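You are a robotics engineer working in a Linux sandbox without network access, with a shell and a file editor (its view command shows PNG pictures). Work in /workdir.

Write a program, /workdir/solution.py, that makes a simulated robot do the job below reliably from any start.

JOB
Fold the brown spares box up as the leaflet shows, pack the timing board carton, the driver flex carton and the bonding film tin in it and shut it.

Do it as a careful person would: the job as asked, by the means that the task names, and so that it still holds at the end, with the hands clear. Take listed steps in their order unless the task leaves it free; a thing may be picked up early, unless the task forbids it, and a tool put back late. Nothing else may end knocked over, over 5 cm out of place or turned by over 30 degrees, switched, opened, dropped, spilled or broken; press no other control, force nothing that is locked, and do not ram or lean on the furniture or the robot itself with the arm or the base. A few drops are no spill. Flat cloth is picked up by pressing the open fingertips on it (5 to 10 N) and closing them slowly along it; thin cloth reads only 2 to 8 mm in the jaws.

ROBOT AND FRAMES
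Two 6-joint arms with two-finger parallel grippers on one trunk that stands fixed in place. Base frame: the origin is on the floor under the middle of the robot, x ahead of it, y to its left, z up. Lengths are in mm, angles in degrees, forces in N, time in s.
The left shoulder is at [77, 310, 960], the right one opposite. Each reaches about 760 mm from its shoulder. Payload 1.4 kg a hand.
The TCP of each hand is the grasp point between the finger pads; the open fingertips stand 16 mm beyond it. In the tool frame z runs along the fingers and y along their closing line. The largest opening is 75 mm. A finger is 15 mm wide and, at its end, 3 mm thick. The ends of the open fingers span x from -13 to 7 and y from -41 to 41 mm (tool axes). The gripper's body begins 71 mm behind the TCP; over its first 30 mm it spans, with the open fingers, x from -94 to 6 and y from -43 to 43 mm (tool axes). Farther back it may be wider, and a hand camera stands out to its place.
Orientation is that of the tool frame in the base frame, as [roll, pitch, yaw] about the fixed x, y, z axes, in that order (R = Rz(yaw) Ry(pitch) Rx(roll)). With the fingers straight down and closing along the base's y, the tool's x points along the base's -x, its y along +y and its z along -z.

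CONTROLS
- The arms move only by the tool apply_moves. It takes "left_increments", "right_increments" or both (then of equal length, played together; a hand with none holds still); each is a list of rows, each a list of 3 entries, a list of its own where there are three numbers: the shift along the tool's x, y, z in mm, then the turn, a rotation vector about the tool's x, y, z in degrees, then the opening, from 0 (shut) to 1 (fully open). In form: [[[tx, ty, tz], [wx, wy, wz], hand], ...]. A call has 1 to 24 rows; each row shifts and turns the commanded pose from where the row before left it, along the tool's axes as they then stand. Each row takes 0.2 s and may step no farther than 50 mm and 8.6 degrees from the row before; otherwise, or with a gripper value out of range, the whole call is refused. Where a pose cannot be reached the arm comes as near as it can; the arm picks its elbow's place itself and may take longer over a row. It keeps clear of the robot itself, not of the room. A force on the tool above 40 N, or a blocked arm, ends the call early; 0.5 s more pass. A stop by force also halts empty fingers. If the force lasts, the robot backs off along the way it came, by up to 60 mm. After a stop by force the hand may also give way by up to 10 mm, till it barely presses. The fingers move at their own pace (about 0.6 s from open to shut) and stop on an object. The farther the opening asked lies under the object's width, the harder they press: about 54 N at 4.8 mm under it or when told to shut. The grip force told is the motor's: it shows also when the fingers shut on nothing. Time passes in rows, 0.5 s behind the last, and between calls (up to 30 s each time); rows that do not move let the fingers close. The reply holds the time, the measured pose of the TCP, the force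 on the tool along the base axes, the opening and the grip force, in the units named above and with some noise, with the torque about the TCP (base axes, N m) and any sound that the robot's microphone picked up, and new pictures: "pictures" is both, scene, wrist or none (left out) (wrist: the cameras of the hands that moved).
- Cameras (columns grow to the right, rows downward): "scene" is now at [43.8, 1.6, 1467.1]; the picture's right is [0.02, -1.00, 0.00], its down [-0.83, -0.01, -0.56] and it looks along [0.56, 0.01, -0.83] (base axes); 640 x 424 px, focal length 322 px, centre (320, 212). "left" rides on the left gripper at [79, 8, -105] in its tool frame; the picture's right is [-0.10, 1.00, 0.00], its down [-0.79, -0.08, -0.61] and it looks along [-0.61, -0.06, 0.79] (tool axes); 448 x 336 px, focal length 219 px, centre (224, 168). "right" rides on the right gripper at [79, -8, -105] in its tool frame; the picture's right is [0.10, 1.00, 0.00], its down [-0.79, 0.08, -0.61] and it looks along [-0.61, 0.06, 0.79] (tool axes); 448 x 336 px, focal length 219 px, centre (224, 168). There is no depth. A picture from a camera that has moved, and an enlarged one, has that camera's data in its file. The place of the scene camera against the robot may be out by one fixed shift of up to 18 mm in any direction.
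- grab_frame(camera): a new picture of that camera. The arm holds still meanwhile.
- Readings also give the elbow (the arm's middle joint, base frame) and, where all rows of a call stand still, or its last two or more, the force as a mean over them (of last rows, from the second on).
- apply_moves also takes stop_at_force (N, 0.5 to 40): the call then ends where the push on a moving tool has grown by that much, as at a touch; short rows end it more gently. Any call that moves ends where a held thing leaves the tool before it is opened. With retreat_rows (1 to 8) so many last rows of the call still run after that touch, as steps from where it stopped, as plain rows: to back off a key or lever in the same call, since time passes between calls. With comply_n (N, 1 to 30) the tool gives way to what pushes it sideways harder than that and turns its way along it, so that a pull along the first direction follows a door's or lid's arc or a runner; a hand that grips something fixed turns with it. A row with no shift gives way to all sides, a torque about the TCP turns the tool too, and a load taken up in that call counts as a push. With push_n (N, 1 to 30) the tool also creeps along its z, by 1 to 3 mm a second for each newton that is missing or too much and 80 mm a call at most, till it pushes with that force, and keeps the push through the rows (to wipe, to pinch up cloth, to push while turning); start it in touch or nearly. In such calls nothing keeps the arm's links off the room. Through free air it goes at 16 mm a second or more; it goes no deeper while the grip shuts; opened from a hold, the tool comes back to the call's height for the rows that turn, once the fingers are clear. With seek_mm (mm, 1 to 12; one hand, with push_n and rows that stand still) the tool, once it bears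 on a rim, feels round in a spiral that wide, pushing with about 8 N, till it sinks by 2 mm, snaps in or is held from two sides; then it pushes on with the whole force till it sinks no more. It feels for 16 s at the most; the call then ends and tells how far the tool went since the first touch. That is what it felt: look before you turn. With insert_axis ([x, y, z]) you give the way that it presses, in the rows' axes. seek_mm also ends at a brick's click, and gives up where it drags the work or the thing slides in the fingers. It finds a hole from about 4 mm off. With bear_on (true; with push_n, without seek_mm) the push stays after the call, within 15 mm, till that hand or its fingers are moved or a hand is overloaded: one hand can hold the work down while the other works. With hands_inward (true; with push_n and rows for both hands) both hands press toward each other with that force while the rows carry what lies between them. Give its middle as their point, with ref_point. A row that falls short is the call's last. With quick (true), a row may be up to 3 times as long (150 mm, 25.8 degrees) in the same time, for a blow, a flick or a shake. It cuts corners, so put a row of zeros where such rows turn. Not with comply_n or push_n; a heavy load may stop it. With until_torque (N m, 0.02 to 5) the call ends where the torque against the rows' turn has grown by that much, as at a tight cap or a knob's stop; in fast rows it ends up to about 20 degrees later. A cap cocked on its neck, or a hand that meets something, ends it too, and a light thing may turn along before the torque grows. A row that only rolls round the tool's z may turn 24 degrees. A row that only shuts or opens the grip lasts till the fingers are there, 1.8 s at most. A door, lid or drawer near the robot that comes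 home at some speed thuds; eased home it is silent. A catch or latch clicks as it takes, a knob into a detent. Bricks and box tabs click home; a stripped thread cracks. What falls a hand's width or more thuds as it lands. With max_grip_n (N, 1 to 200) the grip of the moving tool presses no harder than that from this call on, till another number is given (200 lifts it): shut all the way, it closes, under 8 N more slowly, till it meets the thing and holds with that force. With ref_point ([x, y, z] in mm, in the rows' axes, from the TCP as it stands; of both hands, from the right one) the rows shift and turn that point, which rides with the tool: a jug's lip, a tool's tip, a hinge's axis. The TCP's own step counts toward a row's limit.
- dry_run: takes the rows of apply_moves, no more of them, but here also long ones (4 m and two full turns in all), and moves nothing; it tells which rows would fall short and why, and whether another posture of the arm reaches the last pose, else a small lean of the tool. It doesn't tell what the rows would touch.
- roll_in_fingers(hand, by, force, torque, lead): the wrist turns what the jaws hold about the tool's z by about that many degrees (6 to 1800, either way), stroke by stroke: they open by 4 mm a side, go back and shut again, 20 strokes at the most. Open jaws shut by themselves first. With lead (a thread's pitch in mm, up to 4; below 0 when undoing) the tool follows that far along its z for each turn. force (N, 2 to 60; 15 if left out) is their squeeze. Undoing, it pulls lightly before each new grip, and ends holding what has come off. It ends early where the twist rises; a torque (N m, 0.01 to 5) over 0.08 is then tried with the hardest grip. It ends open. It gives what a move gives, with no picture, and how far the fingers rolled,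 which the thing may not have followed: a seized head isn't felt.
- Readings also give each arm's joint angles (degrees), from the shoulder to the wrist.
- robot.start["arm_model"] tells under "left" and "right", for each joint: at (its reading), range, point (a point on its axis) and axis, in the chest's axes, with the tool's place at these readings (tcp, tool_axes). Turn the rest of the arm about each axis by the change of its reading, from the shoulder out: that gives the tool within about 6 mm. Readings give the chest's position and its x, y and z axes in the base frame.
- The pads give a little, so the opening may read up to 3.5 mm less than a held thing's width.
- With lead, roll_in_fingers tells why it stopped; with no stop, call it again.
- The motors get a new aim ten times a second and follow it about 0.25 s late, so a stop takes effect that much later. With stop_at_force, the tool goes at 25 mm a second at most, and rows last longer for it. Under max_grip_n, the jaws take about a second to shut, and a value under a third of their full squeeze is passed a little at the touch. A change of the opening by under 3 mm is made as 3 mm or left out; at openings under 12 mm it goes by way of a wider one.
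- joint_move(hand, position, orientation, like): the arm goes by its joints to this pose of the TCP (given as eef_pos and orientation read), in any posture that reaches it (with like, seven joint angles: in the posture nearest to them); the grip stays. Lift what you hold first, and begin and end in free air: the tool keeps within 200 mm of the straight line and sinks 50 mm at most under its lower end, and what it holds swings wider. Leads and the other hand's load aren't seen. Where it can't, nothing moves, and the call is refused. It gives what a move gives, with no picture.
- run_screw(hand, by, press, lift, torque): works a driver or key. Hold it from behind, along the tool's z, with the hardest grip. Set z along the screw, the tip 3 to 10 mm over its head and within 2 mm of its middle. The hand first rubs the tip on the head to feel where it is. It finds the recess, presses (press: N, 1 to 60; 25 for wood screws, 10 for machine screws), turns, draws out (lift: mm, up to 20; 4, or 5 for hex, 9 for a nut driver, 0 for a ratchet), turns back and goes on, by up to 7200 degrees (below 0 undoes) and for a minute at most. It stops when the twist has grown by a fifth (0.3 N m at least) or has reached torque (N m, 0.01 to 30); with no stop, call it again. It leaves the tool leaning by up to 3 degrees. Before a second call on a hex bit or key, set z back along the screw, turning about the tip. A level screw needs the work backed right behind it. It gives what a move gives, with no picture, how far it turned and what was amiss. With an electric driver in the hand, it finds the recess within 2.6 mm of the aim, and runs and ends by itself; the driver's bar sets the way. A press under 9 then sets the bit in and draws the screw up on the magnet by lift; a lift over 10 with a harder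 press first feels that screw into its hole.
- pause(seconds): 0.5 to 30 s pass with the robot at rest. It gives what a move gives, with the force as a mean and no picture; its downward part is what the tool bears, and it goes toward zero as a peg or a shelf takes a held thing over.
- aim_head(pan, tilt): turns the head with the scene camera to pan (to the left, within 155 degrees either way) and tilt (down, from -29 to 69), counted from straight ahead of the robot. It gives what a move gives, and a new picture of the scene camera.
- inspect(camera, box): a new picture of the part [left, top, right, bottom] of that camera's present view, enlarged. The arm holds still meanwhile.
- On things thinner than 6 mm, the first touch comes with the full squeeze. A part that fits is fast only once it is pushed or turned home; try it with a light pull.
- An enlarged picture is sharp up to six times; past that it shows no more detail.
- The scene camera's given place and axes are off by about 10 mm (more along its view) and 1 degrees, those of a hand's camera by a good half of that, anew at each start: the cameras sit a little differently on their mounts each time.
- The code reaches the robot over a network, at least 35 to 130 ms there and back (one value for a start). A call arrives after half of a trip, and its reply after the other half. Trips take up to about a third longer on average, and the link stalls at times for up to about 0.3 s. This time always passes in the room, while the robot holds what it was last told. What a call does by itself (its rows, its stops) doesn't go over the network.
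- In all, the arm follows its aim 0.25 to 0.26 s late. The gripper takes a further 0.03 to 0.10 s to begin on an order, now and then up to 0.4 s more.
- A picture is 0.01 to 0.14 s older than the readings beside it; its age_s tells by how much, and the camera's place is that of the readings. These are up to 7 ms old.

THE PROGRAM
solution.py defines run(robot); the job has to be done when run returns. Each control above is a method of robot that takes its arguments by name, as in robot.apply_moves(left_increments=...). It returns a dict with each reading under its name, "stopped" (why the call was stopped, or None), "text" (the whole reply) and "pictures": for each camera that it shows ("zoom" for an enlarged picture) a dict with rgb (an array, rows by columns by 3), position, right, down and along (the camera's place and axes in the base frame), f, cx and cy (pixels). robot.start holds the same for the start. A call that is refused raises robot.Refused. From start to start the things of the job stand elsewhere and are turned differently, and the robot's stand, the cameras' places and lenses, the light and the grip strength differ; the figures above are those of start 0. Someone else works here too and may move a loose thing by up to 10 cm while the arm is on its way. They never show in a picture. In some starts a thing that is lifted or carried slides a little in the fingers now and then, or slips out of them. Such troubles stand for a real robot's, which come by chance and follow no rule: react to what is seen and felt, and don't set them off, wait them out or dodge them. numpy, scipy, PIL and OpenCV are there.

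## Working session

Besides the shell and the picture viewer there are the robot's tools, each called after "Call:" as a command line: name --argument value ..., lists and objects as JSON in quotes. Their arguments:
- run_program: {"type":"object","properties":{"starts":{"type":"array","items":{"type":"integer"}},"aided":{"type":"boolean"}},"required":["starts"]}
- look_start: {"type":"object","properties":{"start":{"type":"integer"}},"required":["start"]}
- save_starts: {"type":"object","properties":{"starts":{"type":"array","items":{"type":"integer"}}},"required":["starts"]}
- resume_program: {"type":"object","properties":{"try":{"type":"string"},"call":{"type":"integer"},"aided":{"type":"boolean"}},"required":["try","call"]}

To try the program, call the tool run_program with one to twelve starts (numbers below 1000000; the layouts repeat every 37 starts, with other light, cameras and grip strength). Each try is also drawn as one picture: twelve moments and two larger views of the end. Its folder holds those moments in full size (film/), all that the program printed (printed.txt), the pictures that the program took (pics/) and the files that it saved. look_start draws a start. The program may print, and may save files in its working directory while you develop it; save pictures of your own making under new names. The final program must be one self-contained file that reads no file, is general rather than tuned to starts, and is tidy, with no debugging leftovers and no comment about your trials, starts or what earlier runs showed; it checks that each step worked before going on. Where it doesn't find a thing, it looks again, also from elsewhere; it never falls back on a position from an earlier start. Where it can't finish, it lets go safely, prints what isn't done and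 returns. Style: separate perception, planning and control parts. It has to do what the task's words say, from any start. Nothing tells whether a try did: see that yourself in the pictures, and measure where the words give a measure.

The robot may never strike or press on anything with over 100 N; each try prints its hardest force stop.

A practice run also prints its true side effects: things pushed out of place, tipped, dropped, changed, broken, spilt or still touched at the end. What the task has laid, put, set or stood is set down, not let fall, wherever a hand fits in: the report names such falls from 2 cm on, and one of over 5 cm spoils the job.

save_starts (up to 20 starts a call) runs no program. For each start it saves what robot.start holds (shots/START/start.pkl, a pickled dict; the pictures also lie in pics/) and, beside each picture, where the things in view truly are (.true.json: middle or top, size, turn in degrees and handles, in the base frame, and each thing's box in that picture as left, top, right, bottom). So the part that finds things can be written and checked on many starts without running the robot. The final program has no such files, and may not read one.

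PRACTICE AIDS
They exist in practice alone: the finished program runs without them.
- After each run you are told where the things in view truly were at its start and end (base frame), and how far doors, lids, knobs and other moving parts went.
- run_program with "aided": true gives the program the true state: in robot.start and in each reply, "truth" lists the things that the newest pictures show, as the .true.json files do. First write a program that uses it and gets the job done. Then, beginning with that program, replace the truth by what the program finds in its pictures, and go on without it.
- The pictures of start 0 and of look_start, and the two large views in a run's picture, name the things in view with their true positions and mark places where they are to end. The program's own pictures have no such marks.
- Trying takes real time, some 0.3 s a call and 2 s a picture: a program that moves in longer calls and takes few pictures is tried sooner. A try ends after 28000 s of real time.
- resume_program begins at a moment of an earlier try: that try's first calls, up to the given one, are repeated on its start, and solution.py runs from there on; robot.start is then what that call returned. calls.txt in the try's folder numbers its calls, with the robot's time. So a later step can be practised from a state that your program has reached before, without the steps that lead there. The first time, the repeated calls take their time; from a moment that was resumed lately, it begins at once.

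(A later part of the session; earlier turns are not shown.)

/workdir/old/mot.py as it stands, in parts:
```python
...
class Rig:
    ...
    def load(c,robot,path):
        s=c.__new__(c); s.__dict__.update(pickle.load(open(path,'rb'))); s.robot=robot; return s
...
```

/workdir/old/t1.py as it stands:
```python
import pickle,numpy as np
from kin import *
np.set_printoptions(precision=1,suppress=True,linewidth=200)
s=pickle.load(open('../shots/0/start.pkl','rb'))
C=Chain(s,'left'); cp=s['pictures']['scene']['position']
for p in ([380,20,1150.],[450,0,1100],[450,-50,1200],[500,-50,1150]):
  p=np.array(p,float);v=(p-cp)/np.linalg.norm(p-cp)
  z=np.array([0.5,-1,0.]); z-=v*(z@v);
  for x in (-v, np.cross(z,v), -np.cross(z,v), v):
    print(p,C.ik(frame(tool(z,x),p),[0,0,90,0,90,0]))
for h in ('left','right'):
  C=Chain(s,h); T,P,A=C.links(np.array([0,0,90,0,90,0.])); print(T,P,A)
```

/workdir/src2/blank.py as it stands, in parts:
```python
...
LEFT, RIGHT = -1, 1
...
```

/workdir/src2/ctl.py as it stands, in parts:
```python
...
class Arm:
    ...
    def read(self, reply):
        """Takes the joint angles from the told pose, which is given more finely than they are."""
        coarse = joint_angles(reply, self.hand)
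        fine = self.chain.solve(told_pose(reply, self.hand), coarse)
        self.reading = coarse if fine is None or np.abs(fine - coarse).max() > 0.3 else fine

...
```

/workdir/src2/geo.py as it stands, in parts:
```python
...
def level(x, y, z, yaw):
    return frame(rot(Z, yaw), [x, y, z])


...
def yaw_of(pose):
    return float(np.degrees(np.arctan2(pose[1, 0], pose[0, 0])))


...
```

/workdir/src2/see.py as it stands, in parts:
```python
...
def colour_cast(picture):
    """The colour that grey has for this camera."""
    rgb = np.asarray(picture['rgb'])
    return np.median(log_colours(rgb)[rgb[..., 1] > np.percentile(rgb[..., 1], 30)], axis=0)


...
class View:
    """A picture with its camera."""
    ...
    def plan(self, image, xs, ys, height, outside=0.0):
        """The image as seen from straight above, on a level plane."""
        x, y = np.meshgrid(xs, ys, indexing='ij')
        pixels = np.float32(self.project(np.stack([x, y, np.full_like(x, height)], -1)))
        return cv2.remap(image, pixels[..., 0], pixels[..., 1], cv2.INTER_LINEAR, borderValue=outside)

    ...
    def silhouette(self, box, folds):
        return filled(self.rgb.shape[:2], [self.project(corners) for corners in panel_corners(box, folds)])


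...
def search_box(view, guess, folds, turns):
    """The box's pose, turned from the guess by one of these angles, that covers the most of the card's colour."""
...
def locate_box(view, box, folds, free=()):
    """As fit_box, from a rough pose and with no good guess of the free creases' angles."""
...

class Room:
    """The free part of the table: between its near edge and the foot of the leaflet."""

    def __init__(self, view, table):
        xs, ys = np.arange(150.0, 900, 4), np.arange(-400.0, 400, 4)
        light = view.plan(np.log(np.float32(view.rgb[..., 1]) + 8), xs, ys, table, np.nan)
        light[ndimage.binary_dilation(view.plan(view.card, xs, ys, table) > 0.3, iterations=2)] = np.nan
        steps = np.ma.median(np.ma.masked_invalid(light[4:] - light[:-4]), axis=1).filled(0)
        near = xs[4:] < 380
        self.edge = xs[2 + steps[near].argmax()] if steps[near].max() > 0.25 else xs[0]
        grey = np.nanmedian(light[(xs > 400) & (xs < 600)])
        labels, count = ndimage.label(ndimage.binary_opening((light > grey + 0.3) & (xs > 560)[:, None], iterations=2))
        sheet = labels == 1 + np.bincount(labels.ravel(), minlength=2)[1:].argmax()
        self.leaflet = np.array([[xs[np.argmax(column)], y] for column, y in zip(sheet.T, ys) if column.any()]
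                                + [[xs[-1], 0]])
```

```bash
cd /workdir/src2; python3 - <<'EOT'
s=open('see.py').read()
i=s.index('class Room:')
s=s[:i]+'''class Room:
    """The free part of the table: between its near edge and the foot of the leaflet."""

    def __init__(self, view, table):
        xs, ys = np.arange(150.0, 1100, 4), np.arange(-400.0, 400, 4)
        light = view.plan(np.log(np.float32(view.rgb[..., 1]) + 8), xs, ys, table)
        card = view.plan(view.card, xs, ys, table) > 0.3
        middle = (xs > 350) & (xs < 600)
        light -= np.median(light[middle][~card[middle]])
        gap = (np.median(light, axis=1) < -0.6) & (xs < 350)
        self.edge = xs[gap].max(initial=xs[0]) + 8
        paper = ndimage.binary_opening((light > 0.3) & ~card & (xs > 560)[:, None])
        labels, _ = ndimage.label(ndimage.binary_closing(paper, iterations=3))
        sheet = labels == 1 + np.bincount(labels.ravel(), minlength=2)[1:].argmax()
        self.leaflet = np.array([[xs[column.argmax()], y] for column, y in zip(sheet.T, ys) if column.any()]
                                + [[xs[-1], 0]])
'''
open('see.py','w').write(s)
EOT
cd ../dev2; python3 t1.py | sed 's/.*edge/edge/' | tr '\n' ';'; cat > t2.py <<'EOT'
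import sys; sys.path.insert(0,'/workdir/src2')
from see import *
import pickle,json,glob,time
np.set_printoptions(precision=1,suppress=True,linewidth=200)
NAMES={'front wall':'front','wall top':'top','inner wall':'inner','back wall':'back','lid':'lid','lid flap':'flap'}
for s,w in ((LEFT,'left'),(RIGHT,'right')): NAMES.update({w+' side':('side',s),w+' front ear':('front ear',s),w+' back ear':('back ear',s),w+' lid wing':('wing',s)})
st=pickle.load(open('../shots/12/start.pkl','rb')); p=st['pictures']['scene']; cast=colour_cast(p)
tiles=[]
for f,free in (('037_sides',[('side',LEFT),('side',RIGHT)]),('052_tray',['front']),('056_tray',['front']),('060_end',['back','lid','flap']),('060_wing1',['back']),('062_64',['lid','flap']),('062_end',['back','lid','flap']),('063_end',['lid']),('064_end',['lid','flap'])):
    r,n=f.split('_'); old,b,t,_=pickle.load(open(f'../runs/{r}_start12/v_{n}.pkl','rb'))
    P=old.pose; v=View(dict(rgb=old.rgb,f=old.focal,cx=old.centre[0]+.5,cy=old.centre[1]+.5,right=P[:3,0],down=P[:3,1],along=P[:3,2],position=P[:3,3]),cast)
    F={NAMES[k]:x['now'] for k,x in t.items() if k in NAMES}; tb=t['inside']; g=level(tb['centre'][0]+20,tb['centre'][1]-3,b[2,3],tb['yaw']+2)
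    F0={**F,**{k:F[k]*.7 for k in free}}; t0=time.time()
    g=search_box(v,g,F0,range(-12,13,3))
    B,G,sh=locate_box(v,g,F0,free)
    print(f,B[:2,3]-tb['centre'][:2],round(yaw_of(B)-tb['yaw'],1),[(round(G[k],1),round(F[k],1)) for k in free],'%.2f'%sh,'%.1fs'%(time.time()-t0))
    im=v.rgb.copy(); im[v.card>0]=im[v.card>0]*.8+[50,0,0]; c,_=cv2.findContours(np.uint8(v.silhouette(B,G)),cv2.RETR_LIST,cv2.CHAIN_APPROX_NONE); cv2.drawContours(im,c,-1,(0,255,255),1); tiles.append(im)
cv2.imwrite('../tmp/m.png',cv2.resize(np.vstack([np.hstack(tiles[r*3:r*3+3]) for r in range(3)])[...,::-1],None,fx=.75,fy=.75,interpolation=cv2.INTER_AREA))
EOT
echo; python3 t2.py
```

```text
edge 294.0 leaf [ 826. -244.] 132 [];edge 254.0 leaf [662. 384.] 49 [];edge 158.0 leaf [670.  28.] 96 [];edge 242.0 leaf [774. 104.] 135 [];edge 158.0 leaf [ 690. -120.] 132 [];edge 158.0 leaf [682. -84.] 174 [];edge 298.0 leaf [834. 216.] 77 [];edge 158.0 leaf [658.  40.] 109 [];edge 234.0 leaf [742. 184.] 137 [];edge 234.0 leaf [ 762. -192.] 88 [];edge 230.0 leaf [714. 180.] 137 [];edge 238.0 leaf [ 718. -156.] 132 [];edge 250.0 leaf [ 774. -188.] 97 [];edge 286.0 leaf [806.  96.] 131 [];edge 238.0 leaf [754.  60.] 91 [];edge 158.0 leaf [622. 192.] 143 [];edge 226.0 leaf [718. -44.] 106 [];edge 158.0 leaf [ 566. -112.] 80 [];edge 294.0 leaf [562. -80.] 107 [];edge 238.0 leaf [726. 280.] 116 [];Traceback (most recent call last):
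  File "/workdir/dev2/t2.py", line 12, in <module>
    F={NAMES[k]:x['now'] for k,x in t.items() if k in NAMES}; tb=t['inside']; g=level(tb['centre'][0]+20,tb['centre'][1]-3,b[2,3],tb['yaw']+2)
                                                                                      ~~^^^^^^^^^^
KeyError: 'centre'
```

View /workdir/tmp/m.png

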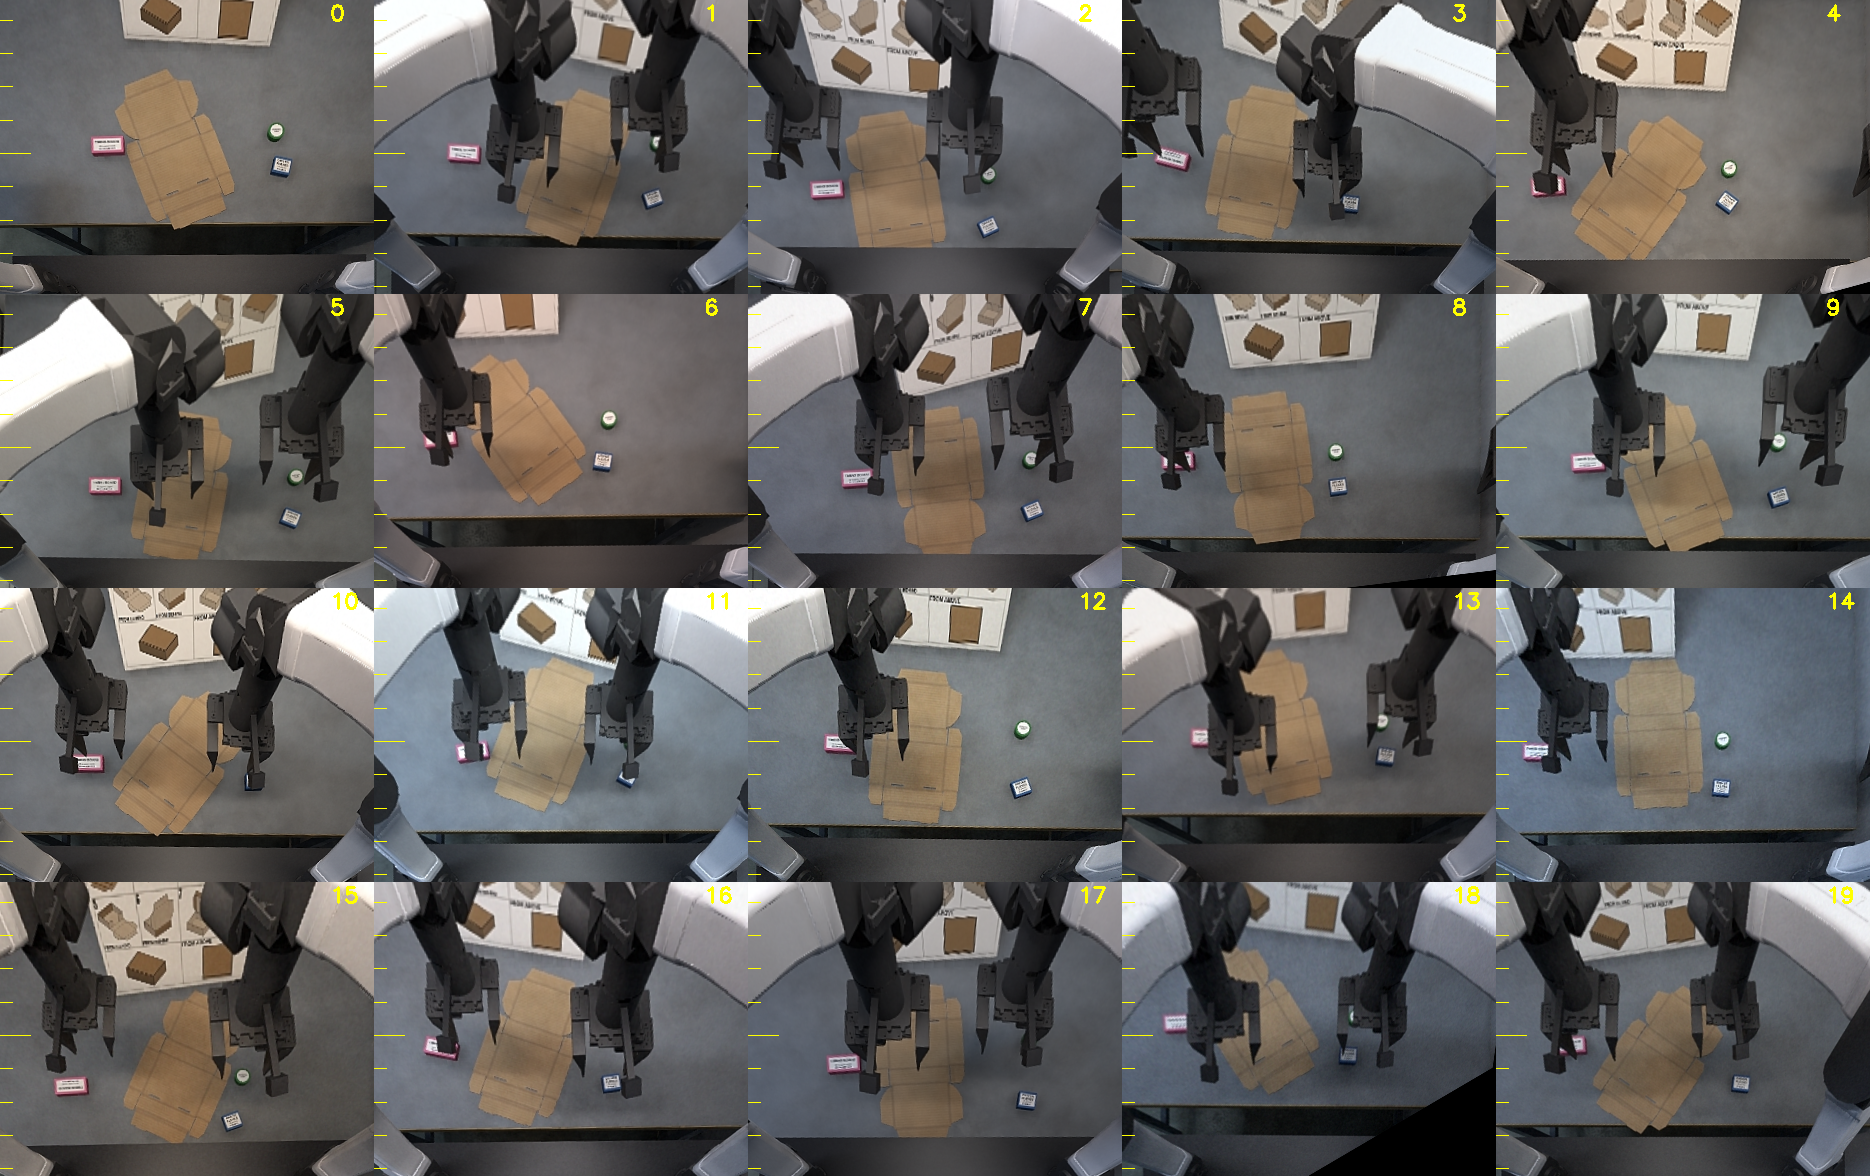

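```bash
cd /workdir; ls; ls src2 dev2; wc -l src2/*.py; cat src2/geo.py src2/blank.py
```

```text
dev
dev2
mont.py
old
pics
runs
shots
solution.py
src
src2
start0
tmp
use.sh
dev2:
t1.py
t2.py

src2:
blank.py
ctl.py
geo.py
job.py
plan.py
see.py
  132 src2/blank.py
  335 src2/ctl.py
   96 src2/geo.py
   77 src2/job.py
  176 src2/plan.py
  226 src2/see.py
 1042 total
import cv2
import numpy as np
from scipy import ndimage
from scipy.optimize import least_squares
from scipy.spatial.transform import Rotation

# =============================================================================
# Geometry. Poses are 4 x 4 matrices; lengths in mm, angles in degrees.
# =============================================================================

X, Y, Z = np.eye(3)


class Trouble(Exception):
    """A step of the job cannot be finished."""


def sin(degrees):
    return np.sin(np.radians(degrees))


def cos(degrees):
    return np.cos(np.radians(degrees))


def length(vector):
    return float(np.linalg.norm(vector))


def wrap(degrees, period=360.0):
    """The same angle between minus and plus half a period."""
    return (degrees + period / 2) % period - period / 2


def rot(axis, degrees):
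    x, y, z = np.asarray(axis) / length(axis)
    cross = np.array([[0, -z, y], [z, 0, -x], [-y, x, 0]])
    return np.eye(3) + sin(degrees) * cross + (1 - cos(degrees)) * cross @ cross


def rotvec(rotation):
    return Rotation.from_matrix(rotation).as_rotvec(degrees=True)


def frame(rotation=np.eye(3), origin=(0, 0, 0)):
    pose = np.eye(4)
    pose[:3, :3], pose[:3, 3] = rotation, origin
    return pose


def level(x, y, z, yaw):
    return frame(rot(Z, yaw), [x, y, z])


def shift(offset):
    return frame(origin=offset)


def turn_about(point, axis, degrees):
    rotation = rot(axis, degrees)
    return frame(rotation, point - rotation @ point)


def nudge(twist):
    """The pose for a shift followed by a rotation vector."""
    return frame(Rotation.from_rotvec(twist[3:], degrees=True).as_matrix(), twist[:3])


def twist_of(pose):
    return np.r_[pose[:3, 3], rotvec(pose[:3, :3])]


def inverse(pose):
    return frame(pose[:3, :3].T, -pose[:3, :3].T @ pose[:3, 3])


def apply(pose, points):
    return np.asarray(points, float) @ pose[:3, :3].T + pose[:3, 3]


def yaw_of(pose):
    return float(np.degrees(np.arctan2(pose[1, 0], pose[0, 0])))


def between(first, last, part):
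    return first @ nudge(twist_of(inverse(first) @ last) * part)


def steps_between(first, last, stride, turn):
    """How many steps of at most this stride and turn lead from one pose to another."""
    twist = twist_of(inverse(first) @ last)
    return int(np.ceil(max(length(twist[:3]) / stride, length(twist[3:]) / turn, 1)))


def orthonormal(*columns):
    return Rotation.from_matrix(np.column_stack(columns)).as_matrix()
from geo import *

# =============================================================================
# The box. Its frame lies on the table under the middle of its base: x to the
# right, y towards the lid, z up. A crease reads 0 when flat and 90 when folded.
# =============================================================================

CARD = 2.7
LEFT, RIGHT = -1, 1
BLANK_MIDDLE = np.array([0, 56.0, 0])


def mirrored(outline):
    return [(-x, y) for x, y in outline[::-1]]


def symmetric(half):
    return half + mirrored(half)


class Panel:
    """A flat part of the blank and the crease that joins it to its parent."""

    def __init__(self, parent, crease, axis, outline):
        self.parent = parent
        self.crease = np.array([*crease, CARD / 2])
        self.axis = np.array(axis, float)
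        self.outline = np.array(outline, float)


def die_cut():
    """The panels by name, parents first, with their outlines counter-clockwise."""
    panels = {
        'base': Panel(None, (0, 0), X, symmetric([(86.5, -69), (86.5, 69)])),
        'front': Panel('base', (0, -69), -X, symmetric([(88, -114.2), (88, -74), (86.8, -69)])),
        'top': Panel('front', (0, -114.2), -X, symmetric([(83.5, -120.9), (83.9, -114.2)])),
        'inner': Panel('top', (0, -120.9), -X, symmetric(
            [(29.9, -162.7), (31.8, -165.7), (63.3, -165.7), (65.1, -162.7), (81, -162.7), (83.5, -120.9)])),
        'back': Panel('base', (0, 69), X, symmetric([(86.5, 69), (86.5, 113.8)])),
        'lid': Panel('back', (0, 113.8), X, symmetric([(82.9, 113.8), (82.9, 241.8)])),
        'flap': Panel('lid', (0, 241.8), X, symmetric([(77.1, 241.8), (65.7, 278.8)])),
    }
    for side, place in ((RIGHT, list), (LEFT, mirrored)):
        panels['side', side] = Panel('base', (86.5 * side, 0), -side * Y, place(
            [(86.5, -65.8), (131.7, -65.8), (131.7, 65.8), (86.5, 65.8)]))
        panels['front ear', side] = Panel(('side', side), (0, -65.8), -X, place(
            [(89.9, -65.8), (89.9, -123.6), (119.8, -123.6), (129.7, -103.4), (129.7, -65.8)]))
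        panels['back ear', side] = Panel(('side', side), (0, 65.8), X, place(
            [(89.9, 65.8), (129.7, 65.8), (129.7, 98.5), (120.1, 117.8), (89.9, 117.8)]))
        panels['wing', side] = Panel('lid', (82 * side, 0), -side * Y, place(
            [(82, 120.4), (89.3, 121.8), (97.9, 128.3), (107.8, 140.5), (119.3, 160.8), (119.3, 220.8), (82, 236)]))
    return panels


PANELS = die_cut()
SLOTS = [np.array(place([(29.4, -64), (29.4, -59.8), (66.1, -59.8), (66.1, -64)])) for place in (list, mirrored)]


def panel_poses(folds):
    """For each panel, the pose that takes it from the flat blank to where these crease angles put it."""
    poses = {'base': np.eye(4)}
    for name, panel in PANELS.items():
        if panel.parent:
            poses[name] = poses[panel.parent] @ turn_about(panel.crease, panel.axis, folds.get(name, 0.0))
    return poses


def on_card(point):
    def within(outline):
        return cv2.pointPolygonTest(np.float32(outline), (float(point[0]), float(point[1])), True) > -0.01
    return any(within(panel.outline) for panel in PANELS.values()) and not any(map(within, SLOTS))


def edge_points(outline):
    """Points 5 mm apart along an outline, and its direction at each."""
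    samples = []
    for first, last in zip(outline, np.roll(outline, -1, 0)):
        span = length(last - first)
        along = np.r_[last - first, 0] / span
        count = int(span / 5) if span > 8 else 0
        samples += [(np.r_[first, 0] + along * (2.5 + (span - 5) * (k + 0.5) / count), along) for k in range(count)]
    return np.array(samples).transpose(1, 0, 2)


def flat_rim():
    """Points along the cut edges of the flat blank, their directions, and the ways that lead off the card."""
    outlines = [panel.outline for panel in PANELS.values()] + SLOTS
    points, tangents = np.hstack([edge_points(outline) for outline in outlines])
    normals = np.cross(tangents, Z)
    cut = [not on_card(point) for point in points + 1.2 * normals]
    return points[cut] + Z * CARD, tangents[cut], normals[cut]


RIM, RIM_TANGENTS, RIM_NORMALS = flat_rim()
RIM_SLITS = np.array([on_card(point) for point in RIM + 6 * RIM_NORMALS])
EDGES = {name: edge_points(panel.outline) for name, panel in PANELS.items()}
CORNERS = {name: np.array([[*corner, z] for z in (0, CARD) for corner in panel.outline])
           for name, panel in PANELS.items()}


def panel_corners(box, folds):
    return [apply(box @ pose, CORNERS[name]) for name, pose in panel_poses(folds).items()]


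def panel_edges(box, folds, along=0.0):
    """Points along all edges of all panels, on both faces; each moved on by so much along its edge."""
    return np.vstack([apply(box @ pose, EDGES[name][0] + along * EDGES[name][1] + Z * face)
                      for name, pose in panel_poses(folds).items() for face in (0, CARD)])


class Item:
    """A thing to be packed. Its frame lies under its middle, with x along its length."""

    HEIGHT = 18.0

    def __init__(self, name, hue, size, berth, round_=False):
        self.name = name
        self.hue = hue              # direction of its colour in the plane of log red/green and log blue/green
        self.size = size
        self.berth = berth          # its place in the box
        self.round = round_
        if round_:
            outline = np.array([[cos(angle), sin(angle)] for angle in range(0, 360, 10)])
        else:
            outline = np.array([[1, 1], [-1, 1], [-1, -1], [1, -1]])
        self.corners = np.array([[*corner, z] for z in (0, self.HEIGHT) for corner in outline * size / 2])
        self.radius = float(np.linalg.norm(self.corners[:, :2], axis=1).max())


ITEMS = [Item('timing board carton', 21, (92, 46), (-46, 2)),
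         Item('driver flex carton', 125, (50, 46), (38, 28)),
         Item('bonding film tin', -134, (46, 46), (38, -26), round_=True)]
```

```bash
cd /workdir; cat src2/see.py; cat dev2/t2.py
```

```text
from blank import *

# =============================================================================
# Perception
# =============================================================================

CARD_HUE = -54


def log_colours(rgb):
    """Each pixel's log red/green and log blue/green."""
    logs = np.log(cv2.GaussianBlur(np.float32(rgb), (0, 0), 0.8) + 8)
    return logs[..., ::2] - logs[..., 1:2]


def colour_cast(picture):
    """The colour that grey has for this camera."""
    rgb = np.asarray(picture['rgb'])
    return np.median(log_colours(rgb)[rgb[..., 1] > np.percentile(rgb[..., 1], 30)], axis=0)


def sample(image, pixels, outside=np.nan):
    return ndimage.map_coordinates(image, [pixels[..., 1], pixels[..., 0]], order=1, cval=outside)


class View:
    """A picture with its camera."""

    def __init__(self, picture, cast=0.0):
        self.rgb = np.asarray(picture['rgb'])
        self.focal = picture['f']
        self.centre = np.array([picture['cx'], picture['cy']]) - 0.5
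        self.pose = frame(orthonormal(picture['right'], picture['down'], picture['along']), picture['position'])
        self.colours = log_colours(self.rgb) - cast
        self.brown = cv2.GaussianBlur(np.float32(self.rgb[..., 0]) - self.rgb[..., 2], (0, 0), 0.7)
        self.card = np.float32(self.tint(CARD_HUE, 0.8) > 0.15)
        dark = ndimage.binary_opening((self.rgb.max(2) < 70) & (self.card == 0), iterations=3)
        self.robot = np.float32(ndimage.binary_dilation(dark, iterations=4))

    def tint(self, hue, strictness=1.2):
        """How strongly each pixel has this hue."""
        along, across = self.colours @ [cos(hue), sin(hue)], self.colours @ [-sin(hue), cos(hue)]
        return np.float32(along - strictness * np.abs(across))

    def project(self, points, camera=None):
        seen = apply(inverse(self.pose if camera is None else camera), points)
        return self.centre + self.focal * seen[..., :2] / np.maximum(seen[..., 2:], 1)

    def plan(self, image, xs, ys, height, outside=0.0):
        """The image as seen from straight above, on a level plane."""
        x, y = np.meshgrid(xs, ys, indexing='ij')
        pixels = np.float32(self.project(np.stack([x, y, np.full_like(x, height)], -1)))
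        return cv2.remap(image, pixels[..., 0], pixels[..., 1], cv2.INTER_LINEAR, borderValue=outside)

    def behind(self, points, height):
        """The places of a level plane that these points hide."""
        eye = self.pose[:3, 3]
        return eye + (points - eye) * (height - eye[2]) / (points[:, 2:] - eye[2])

    def silhouette(self, box, folds):
        return filled(self.rgb.shape[:2], [self.project(corners) for corners in panel_corners(box, folds)])


def filled(shape, point_sets):
    """A mask with the convex hulls of the point sets, given as columns and rows."""
    mask = np.zeros(shape, np.uint8)
    for points in point_sets:
        cv2.fillConvexPoly(mask, cv2.convexHull(np.int32(np.round(points * 16))), 1, shift=4)
    return np.float32(mask)


def search_box(view, guess, folds, turns):
    """The box's pose, turned from the guess by one of these angles, that covers the most of the card's colour."""
    cell, reach, height = 5.0, 380.0, guess[2, 3]
    xs, ys = np.arange(-200, 1100, cell), np.arange(-900, 900, cell)
    card = view.plan(view.card, xs, ys, height)
    size = int(2 * reach / cell) + 1
    best = (-np.inf, None)
    for turn in turns:
        pose = guess @ frame(rot(Z, turn))
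        shadows = [view.behind(corners, height) - pose[:3, 3] for corners in panel_corners(pose, folds)]
        shape = filled((size, size), [(shadow[:, 1::-1] + reach) / cell for shadow in shadows])
        cover = cv2.matchTemplate(card - 0.3, shape, cv2.TM_CCORR)
        row, column = np.unravel_index(cover.argmax(), cover.shape)
        if cover.max() > best[0]:
            best = (cover.max(), frame(pose[:3, :3], [xs[row] + reach, ys[column] + reach, height]))
    return best[1]


def across(pixels, further):
    """Unit vectors square to the ways from some pixels to others."""
    ways = further - pixels
    return np.c_[ways[:, 1], -ways[:, 0]] / (np.linalg.norm(ways, axis=1)[:, None] + 1e-9)


def card_ends(view, pixels, normals, reach):
    """Where the card ends in the picture, within reach of each pixel along its normal; and which ends were found."""
    offsets = np.arange(-reach - 1, reach + 1.01, 0.5)
    profiles = sample(view.brown, pixels[:, None] + offsets[None, :, None] * normals[:, None])
    drops = np.nan_to_num(profiles[:, :-4] - profiles[:, 4:])
    peak = np.clip(drops.argmax(1), 1, drops.shape[1] - 2)
    before, at, after = (drops[np.arange(len(peak)), peak + k] for k in (-1, 0, 1))
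    fine = np.clip(0.5 * (before - after) / np.minimum(before - 2 * at + after, -1e-6), -1, 1)
    ends = pixels + (offsets[peak + 2] + 0.5 * fine)[:, None] * normals
    found = np.isfinite(profiles).all(1) & (at > 8) & (at >= before) & (at >= after)
    return ends, found & (sample(view.robot, ends, 1) < 0.1)


def fit_ends(pixels_for, ends, normals, damping, reach):
    """The change that brings a model's pixels onto the card's ends, its information matrix, and how many then fit."""
    def misses(change):
        return ((pixels_for(change) - ends) * normals).sum(1)

    change = np.zeros(len(damping))
    for turn in range(8):
        miss = misses(change)
        if turn % 4 == 0:
            slopes = np.array([(misses(change + step) - miss) / 1e-3 for step in np.eye(len(change)) * 1e-3]).T
        weights = 1 / (1 + (miss / max(0.3, 0.5 * reach * 0.7 ** turn)) ** 2) ** 2
        information = slopes.T @ (slopes * weights[:, None]) + np.diag(damping) * (0.001 if reach < 7 else 0.03)
        change -= np.linalg.solve(information, slopes.T @ (weights * miss))
    return change, information, np.abs(misses(change))


def locate_camera(view, box, reaches=(30, 20, 12, 8, 5, 3, 2, 2)):
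    """The true pose of the camera from the flat blank in its picture, its covariance, and how many points fit."""
    camera = inverse(box) @ view.pose
    for reach in reaches:
        pixels = view.project(RIM, camera)
        normals = across(pixels, view.project(RIM + RIM_TANGENTS, camera))
        normals *= np.sign((normals * (view.project(RIM + RIM_NORMALS, camera) - pixels)).sum(1))[:, None]
        ends, found = card_ends(view, pixels, normals, reach)
        found &= ~(RIM_SLITS & (reach > 3))
        if found.sum() < 15:
            return view.pose, None, 0
        twist, information, misses = fit_ends(lambda change: view.project(RIM[found], camera @ nudge(change)),
                                              ends[found], normals[found], [1, 1, 1, 9, 9, 9], reach)
        camera = camera @ nudge(twist)
    return box @ camera, np.linalg.inv(information), int((misses < 1).sum())


def fit_box(view, box, folds, free, reaches):
    """The box's pose and the free creases' angles that fit its outline to the picture; and the share that fits."""
    def changed(change):
        return box @ level(*change[:2], 0, change[2]), {**folds, **{
            name: folds.get(name, 0.0) + angle for name, angle in zip(free, change[3:])}}

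    for reach in reaches:
        mask = view.silhouette(box, folds)
        pixels = view.project(panel_edges(box, folds))
        normals = across(pixels, view.project(panel_edges(box, folds, 1.0)))
        normals *= np.where(sample(mask, pixels + 4 * normals, 1) < 0.5, 1, -1)[:, None]
        outer = (sample(mask, pixels + 1.4 * normals, 1) < 0.5) & (sample(mask, pixels + 6 * normals, 1) < 0.5)
        ends, found = card_ends(view, pixels, normals, reach)
        found &= outer
        if found.sum() < 15:
            return box, folds, 0.0
        change, _, misses = fit_ends(lambda change: view.project(panel_edges(*changed(change))[found]),
                                     ends[found], normals[found], [1, 1, 4] + [300] * len(free), reach)
        box, folds = changed(change)
    return box, folds, float((misses < 1.5).sum() / outer.sum())


def locate_box(view, box, folds, free=()):
    """As fit_box, from a rough pose and with no good guess of the free creases' angles."""
    def overlap(trial):
        return (view.silhouette(box, trial) * (view.card - 0.5) * (1 - view.robot)).sum()

    for reaches in ((16, 8, 4), (8, 5, 3, 2)) if free else ():
        for name in free:
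            trials = [{**folds, name: folds.get(name, 0.0) + turn} for turn in sorted(range(-96, 97, 6), key=abs)]
            folds = max((trial for trial in trials if -20 < trial[name] < 110), key=overlap)
        box, folds, _ = fit_box(view, box, folds, free, reaches)
    return fit_box(view, box, folds, free, (3, 2) if free else (16, 12, 8, 5, 3, 2, 2))


def item_candidates(view, item, table, count=3):
    """The places on the table where the picture has the most of the item's colour."""
    xs, ys = np.arange(170.0, 720, 4), np.arange(-560.0, 560, 4)
    tint = np.maximum(view.plan(view.tint(item.hue), xs, ys, table + Item.HEIGHT / 2), 0) ** 2
    blobs = ndimage.gaussian_filter(tint, 4) - ndimage.gaussian_filter(tint, 12)
    rows, columns = np.nonzero(blobs == ndimage.maximum_filter(blobs, 21))
    order = np.argsort(-blobs[rows, columns])[:count]
    return [np.array([xs[rows[k]], ys[columns[k]], table]) for k in order]


def locate_item(view, item, near):
    """The pose of the item, lying at the height of a place near it, and by how much its outline misfits; or None."""
    tint = view.tint(item.hue)
    labels, count = ndimage.label(ndimage.binary_opening(tint > 0.22))
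    if count == 0:
        return None
    sizes = np.bincount(labels.ravel())[1:]
    rows, columns = np.nonzero(labels == 1 + sizes.argmax())
    angles = np.arange(0, 360, 7.5)
    ways = np.array([cos(angles), sin(angles)])
    extents = (np.c_[columns, rows] @ ways).max(0)
    scale = view.focal / length(near - view.pose[:3, 3])

    def misses(place):
        pixels = view.project(apply(level(*place[:2], near[2], place[2]), item.corners))
        return ((pixels @ ways).max(0) - extents) / scale - place[3]

    fits = [least_squares(misses, [*near[:2], yaw, 0], loss='soft_l1', max_nfev=30)
            for yaw in ([0] if item.round else [0, 45, 90, 135])]
    fit = min(fits, key=lambda each: each.cost)
    misfit = float(np.sqrt(np.mean((fit.fun + fit.x[3]) ** 2)))
    return (level(*fit.x[:2], near[2], fit.x[2]), misfit) if misfit < 8 else None


class Room:
    """The free part of the table: between its near edge and the foot of the leaflet."""

    def __init__(self, view, table):
        xs, ys = np.arange(150.0, 1100, 4), np.arange(-400.0, 400, 4)
        light = view.plan(np.log(np.float32(view.rgb[..., 1]) + 8), xs, ys, table)
        card = view.plan(view.card, xs, ys, table) > 0.3
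        middle = (xs > 350) & (xs < 600)
        light -= np.median(light[middle][~card[middle]])
        gap = (np.median(light, axis=1) < -0.6) & (xs < 350)
        self.edge = xs[gap].max(initial=xs[0]) + 8
        paper = ndimage.binary_opening((light > 0.3) & ~card & (xs > 560)[:, None])
        labels, _ = ndimage.label(ndimage.binary_closing(paper, iterations=3))
        sheet = labels == 1 + np.bincount(labels.ravel(), minlength=2)[1:].argmax()
        self.leaflet = np.array([[xs[column.argmax()], y] for column, y in zip(sheet.T, ys) if column.any()]
                                + [[xs[-1], 0]])
import sys; sys.path.insert(0,'/workdir/src2')
from see import *
import pickle,json,glob,time
np.set_printoptions(precision=1,suppress=True,linewidth=200)
NAMES={'front wall':'front','wall top':'top','inner wall':'inner','back wall':'back','lid':'lid','lid flap':'flap'}
for s,w in ((LEFT,'left'),(RIGHT,'right')): NAMES.update({w+' side':('side',s),w+' front ear':('front ear',s),w+' back ear':('back ear',s),w+' lid wing':('wing',s)})
st=pickle.load(open('../shots/12/start.pkl','rb')); p=st['pictures']['scene']; cast=colour_cast(p)
tiles=[]
for f,free in (('037_sides',[('side',LEFT),('side',RIGHT)]),('052_tray',['front']),('056_tray',['front']),('060_end',['back','lid','flap']),('060_wing1',['back']),('062_64',['lid','flap']),('062_end',['back','lid','flap']),('063_end',['lid']),('064_end',['lid','flap'])):
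    r,n=f.split('_'); old,b,t,_=pickle.load(open(f'../runs/{r}_start12/v_{n}.pkl','rb'))
    P=old.pose; v=View(dict(rgb=old.rgb,f=old.focal,cx=old.centre[0]+.5,cy=old.centre[1]+.5,right=P[:3,0],down=P[:3,1],along=P[:3,2],position=P[:3,3]),cast)
    F={NAMES[k]:x['now'] for k,x in t.items() if k in NAMES}; tb=t['inside']; g=level(tb['centre'][0]+20,tb['centre'][1]-3,b[2,3],tb['yaw']+2)
    F0={**F,**{k:F[k]*.7 for k in free}}; t0=time.time()
    g=search_box(v,g,F0,range(-12,13,3))
    B,G,sh=locate_box(v,g,F0,free)
    print(f,B[:2,3]-tb['centre'][:2],round(yaw_of(B)-tb['yaw'],1),[(round(G[k],1),round(F[k],1)) for k in free],'%.2f'%sh,'%.1fs'%(time.time()-t0))
    im=v.rgb.copy(); im[v.card>0]=im[v.card>0]*.8+[50,0,0]; c,_=cv2.findContours(np.uint8(v.silhouette(B,G)),cv2.RETR_LIST,cv2.CHAIN_APPROX_NONE); cv2.drawContours(im,c,-1,(0,255,255),1); tiles.append(im)
cv2.imwrite('../tmp/m.png',cv2.resize(np.vstack([np.hstack(tiles[r*3:r*3+3]) for r in range(3)])[...,::-1],None,fx=.75,fy=.75,interpolation=cv2.INTER_AREA))
```

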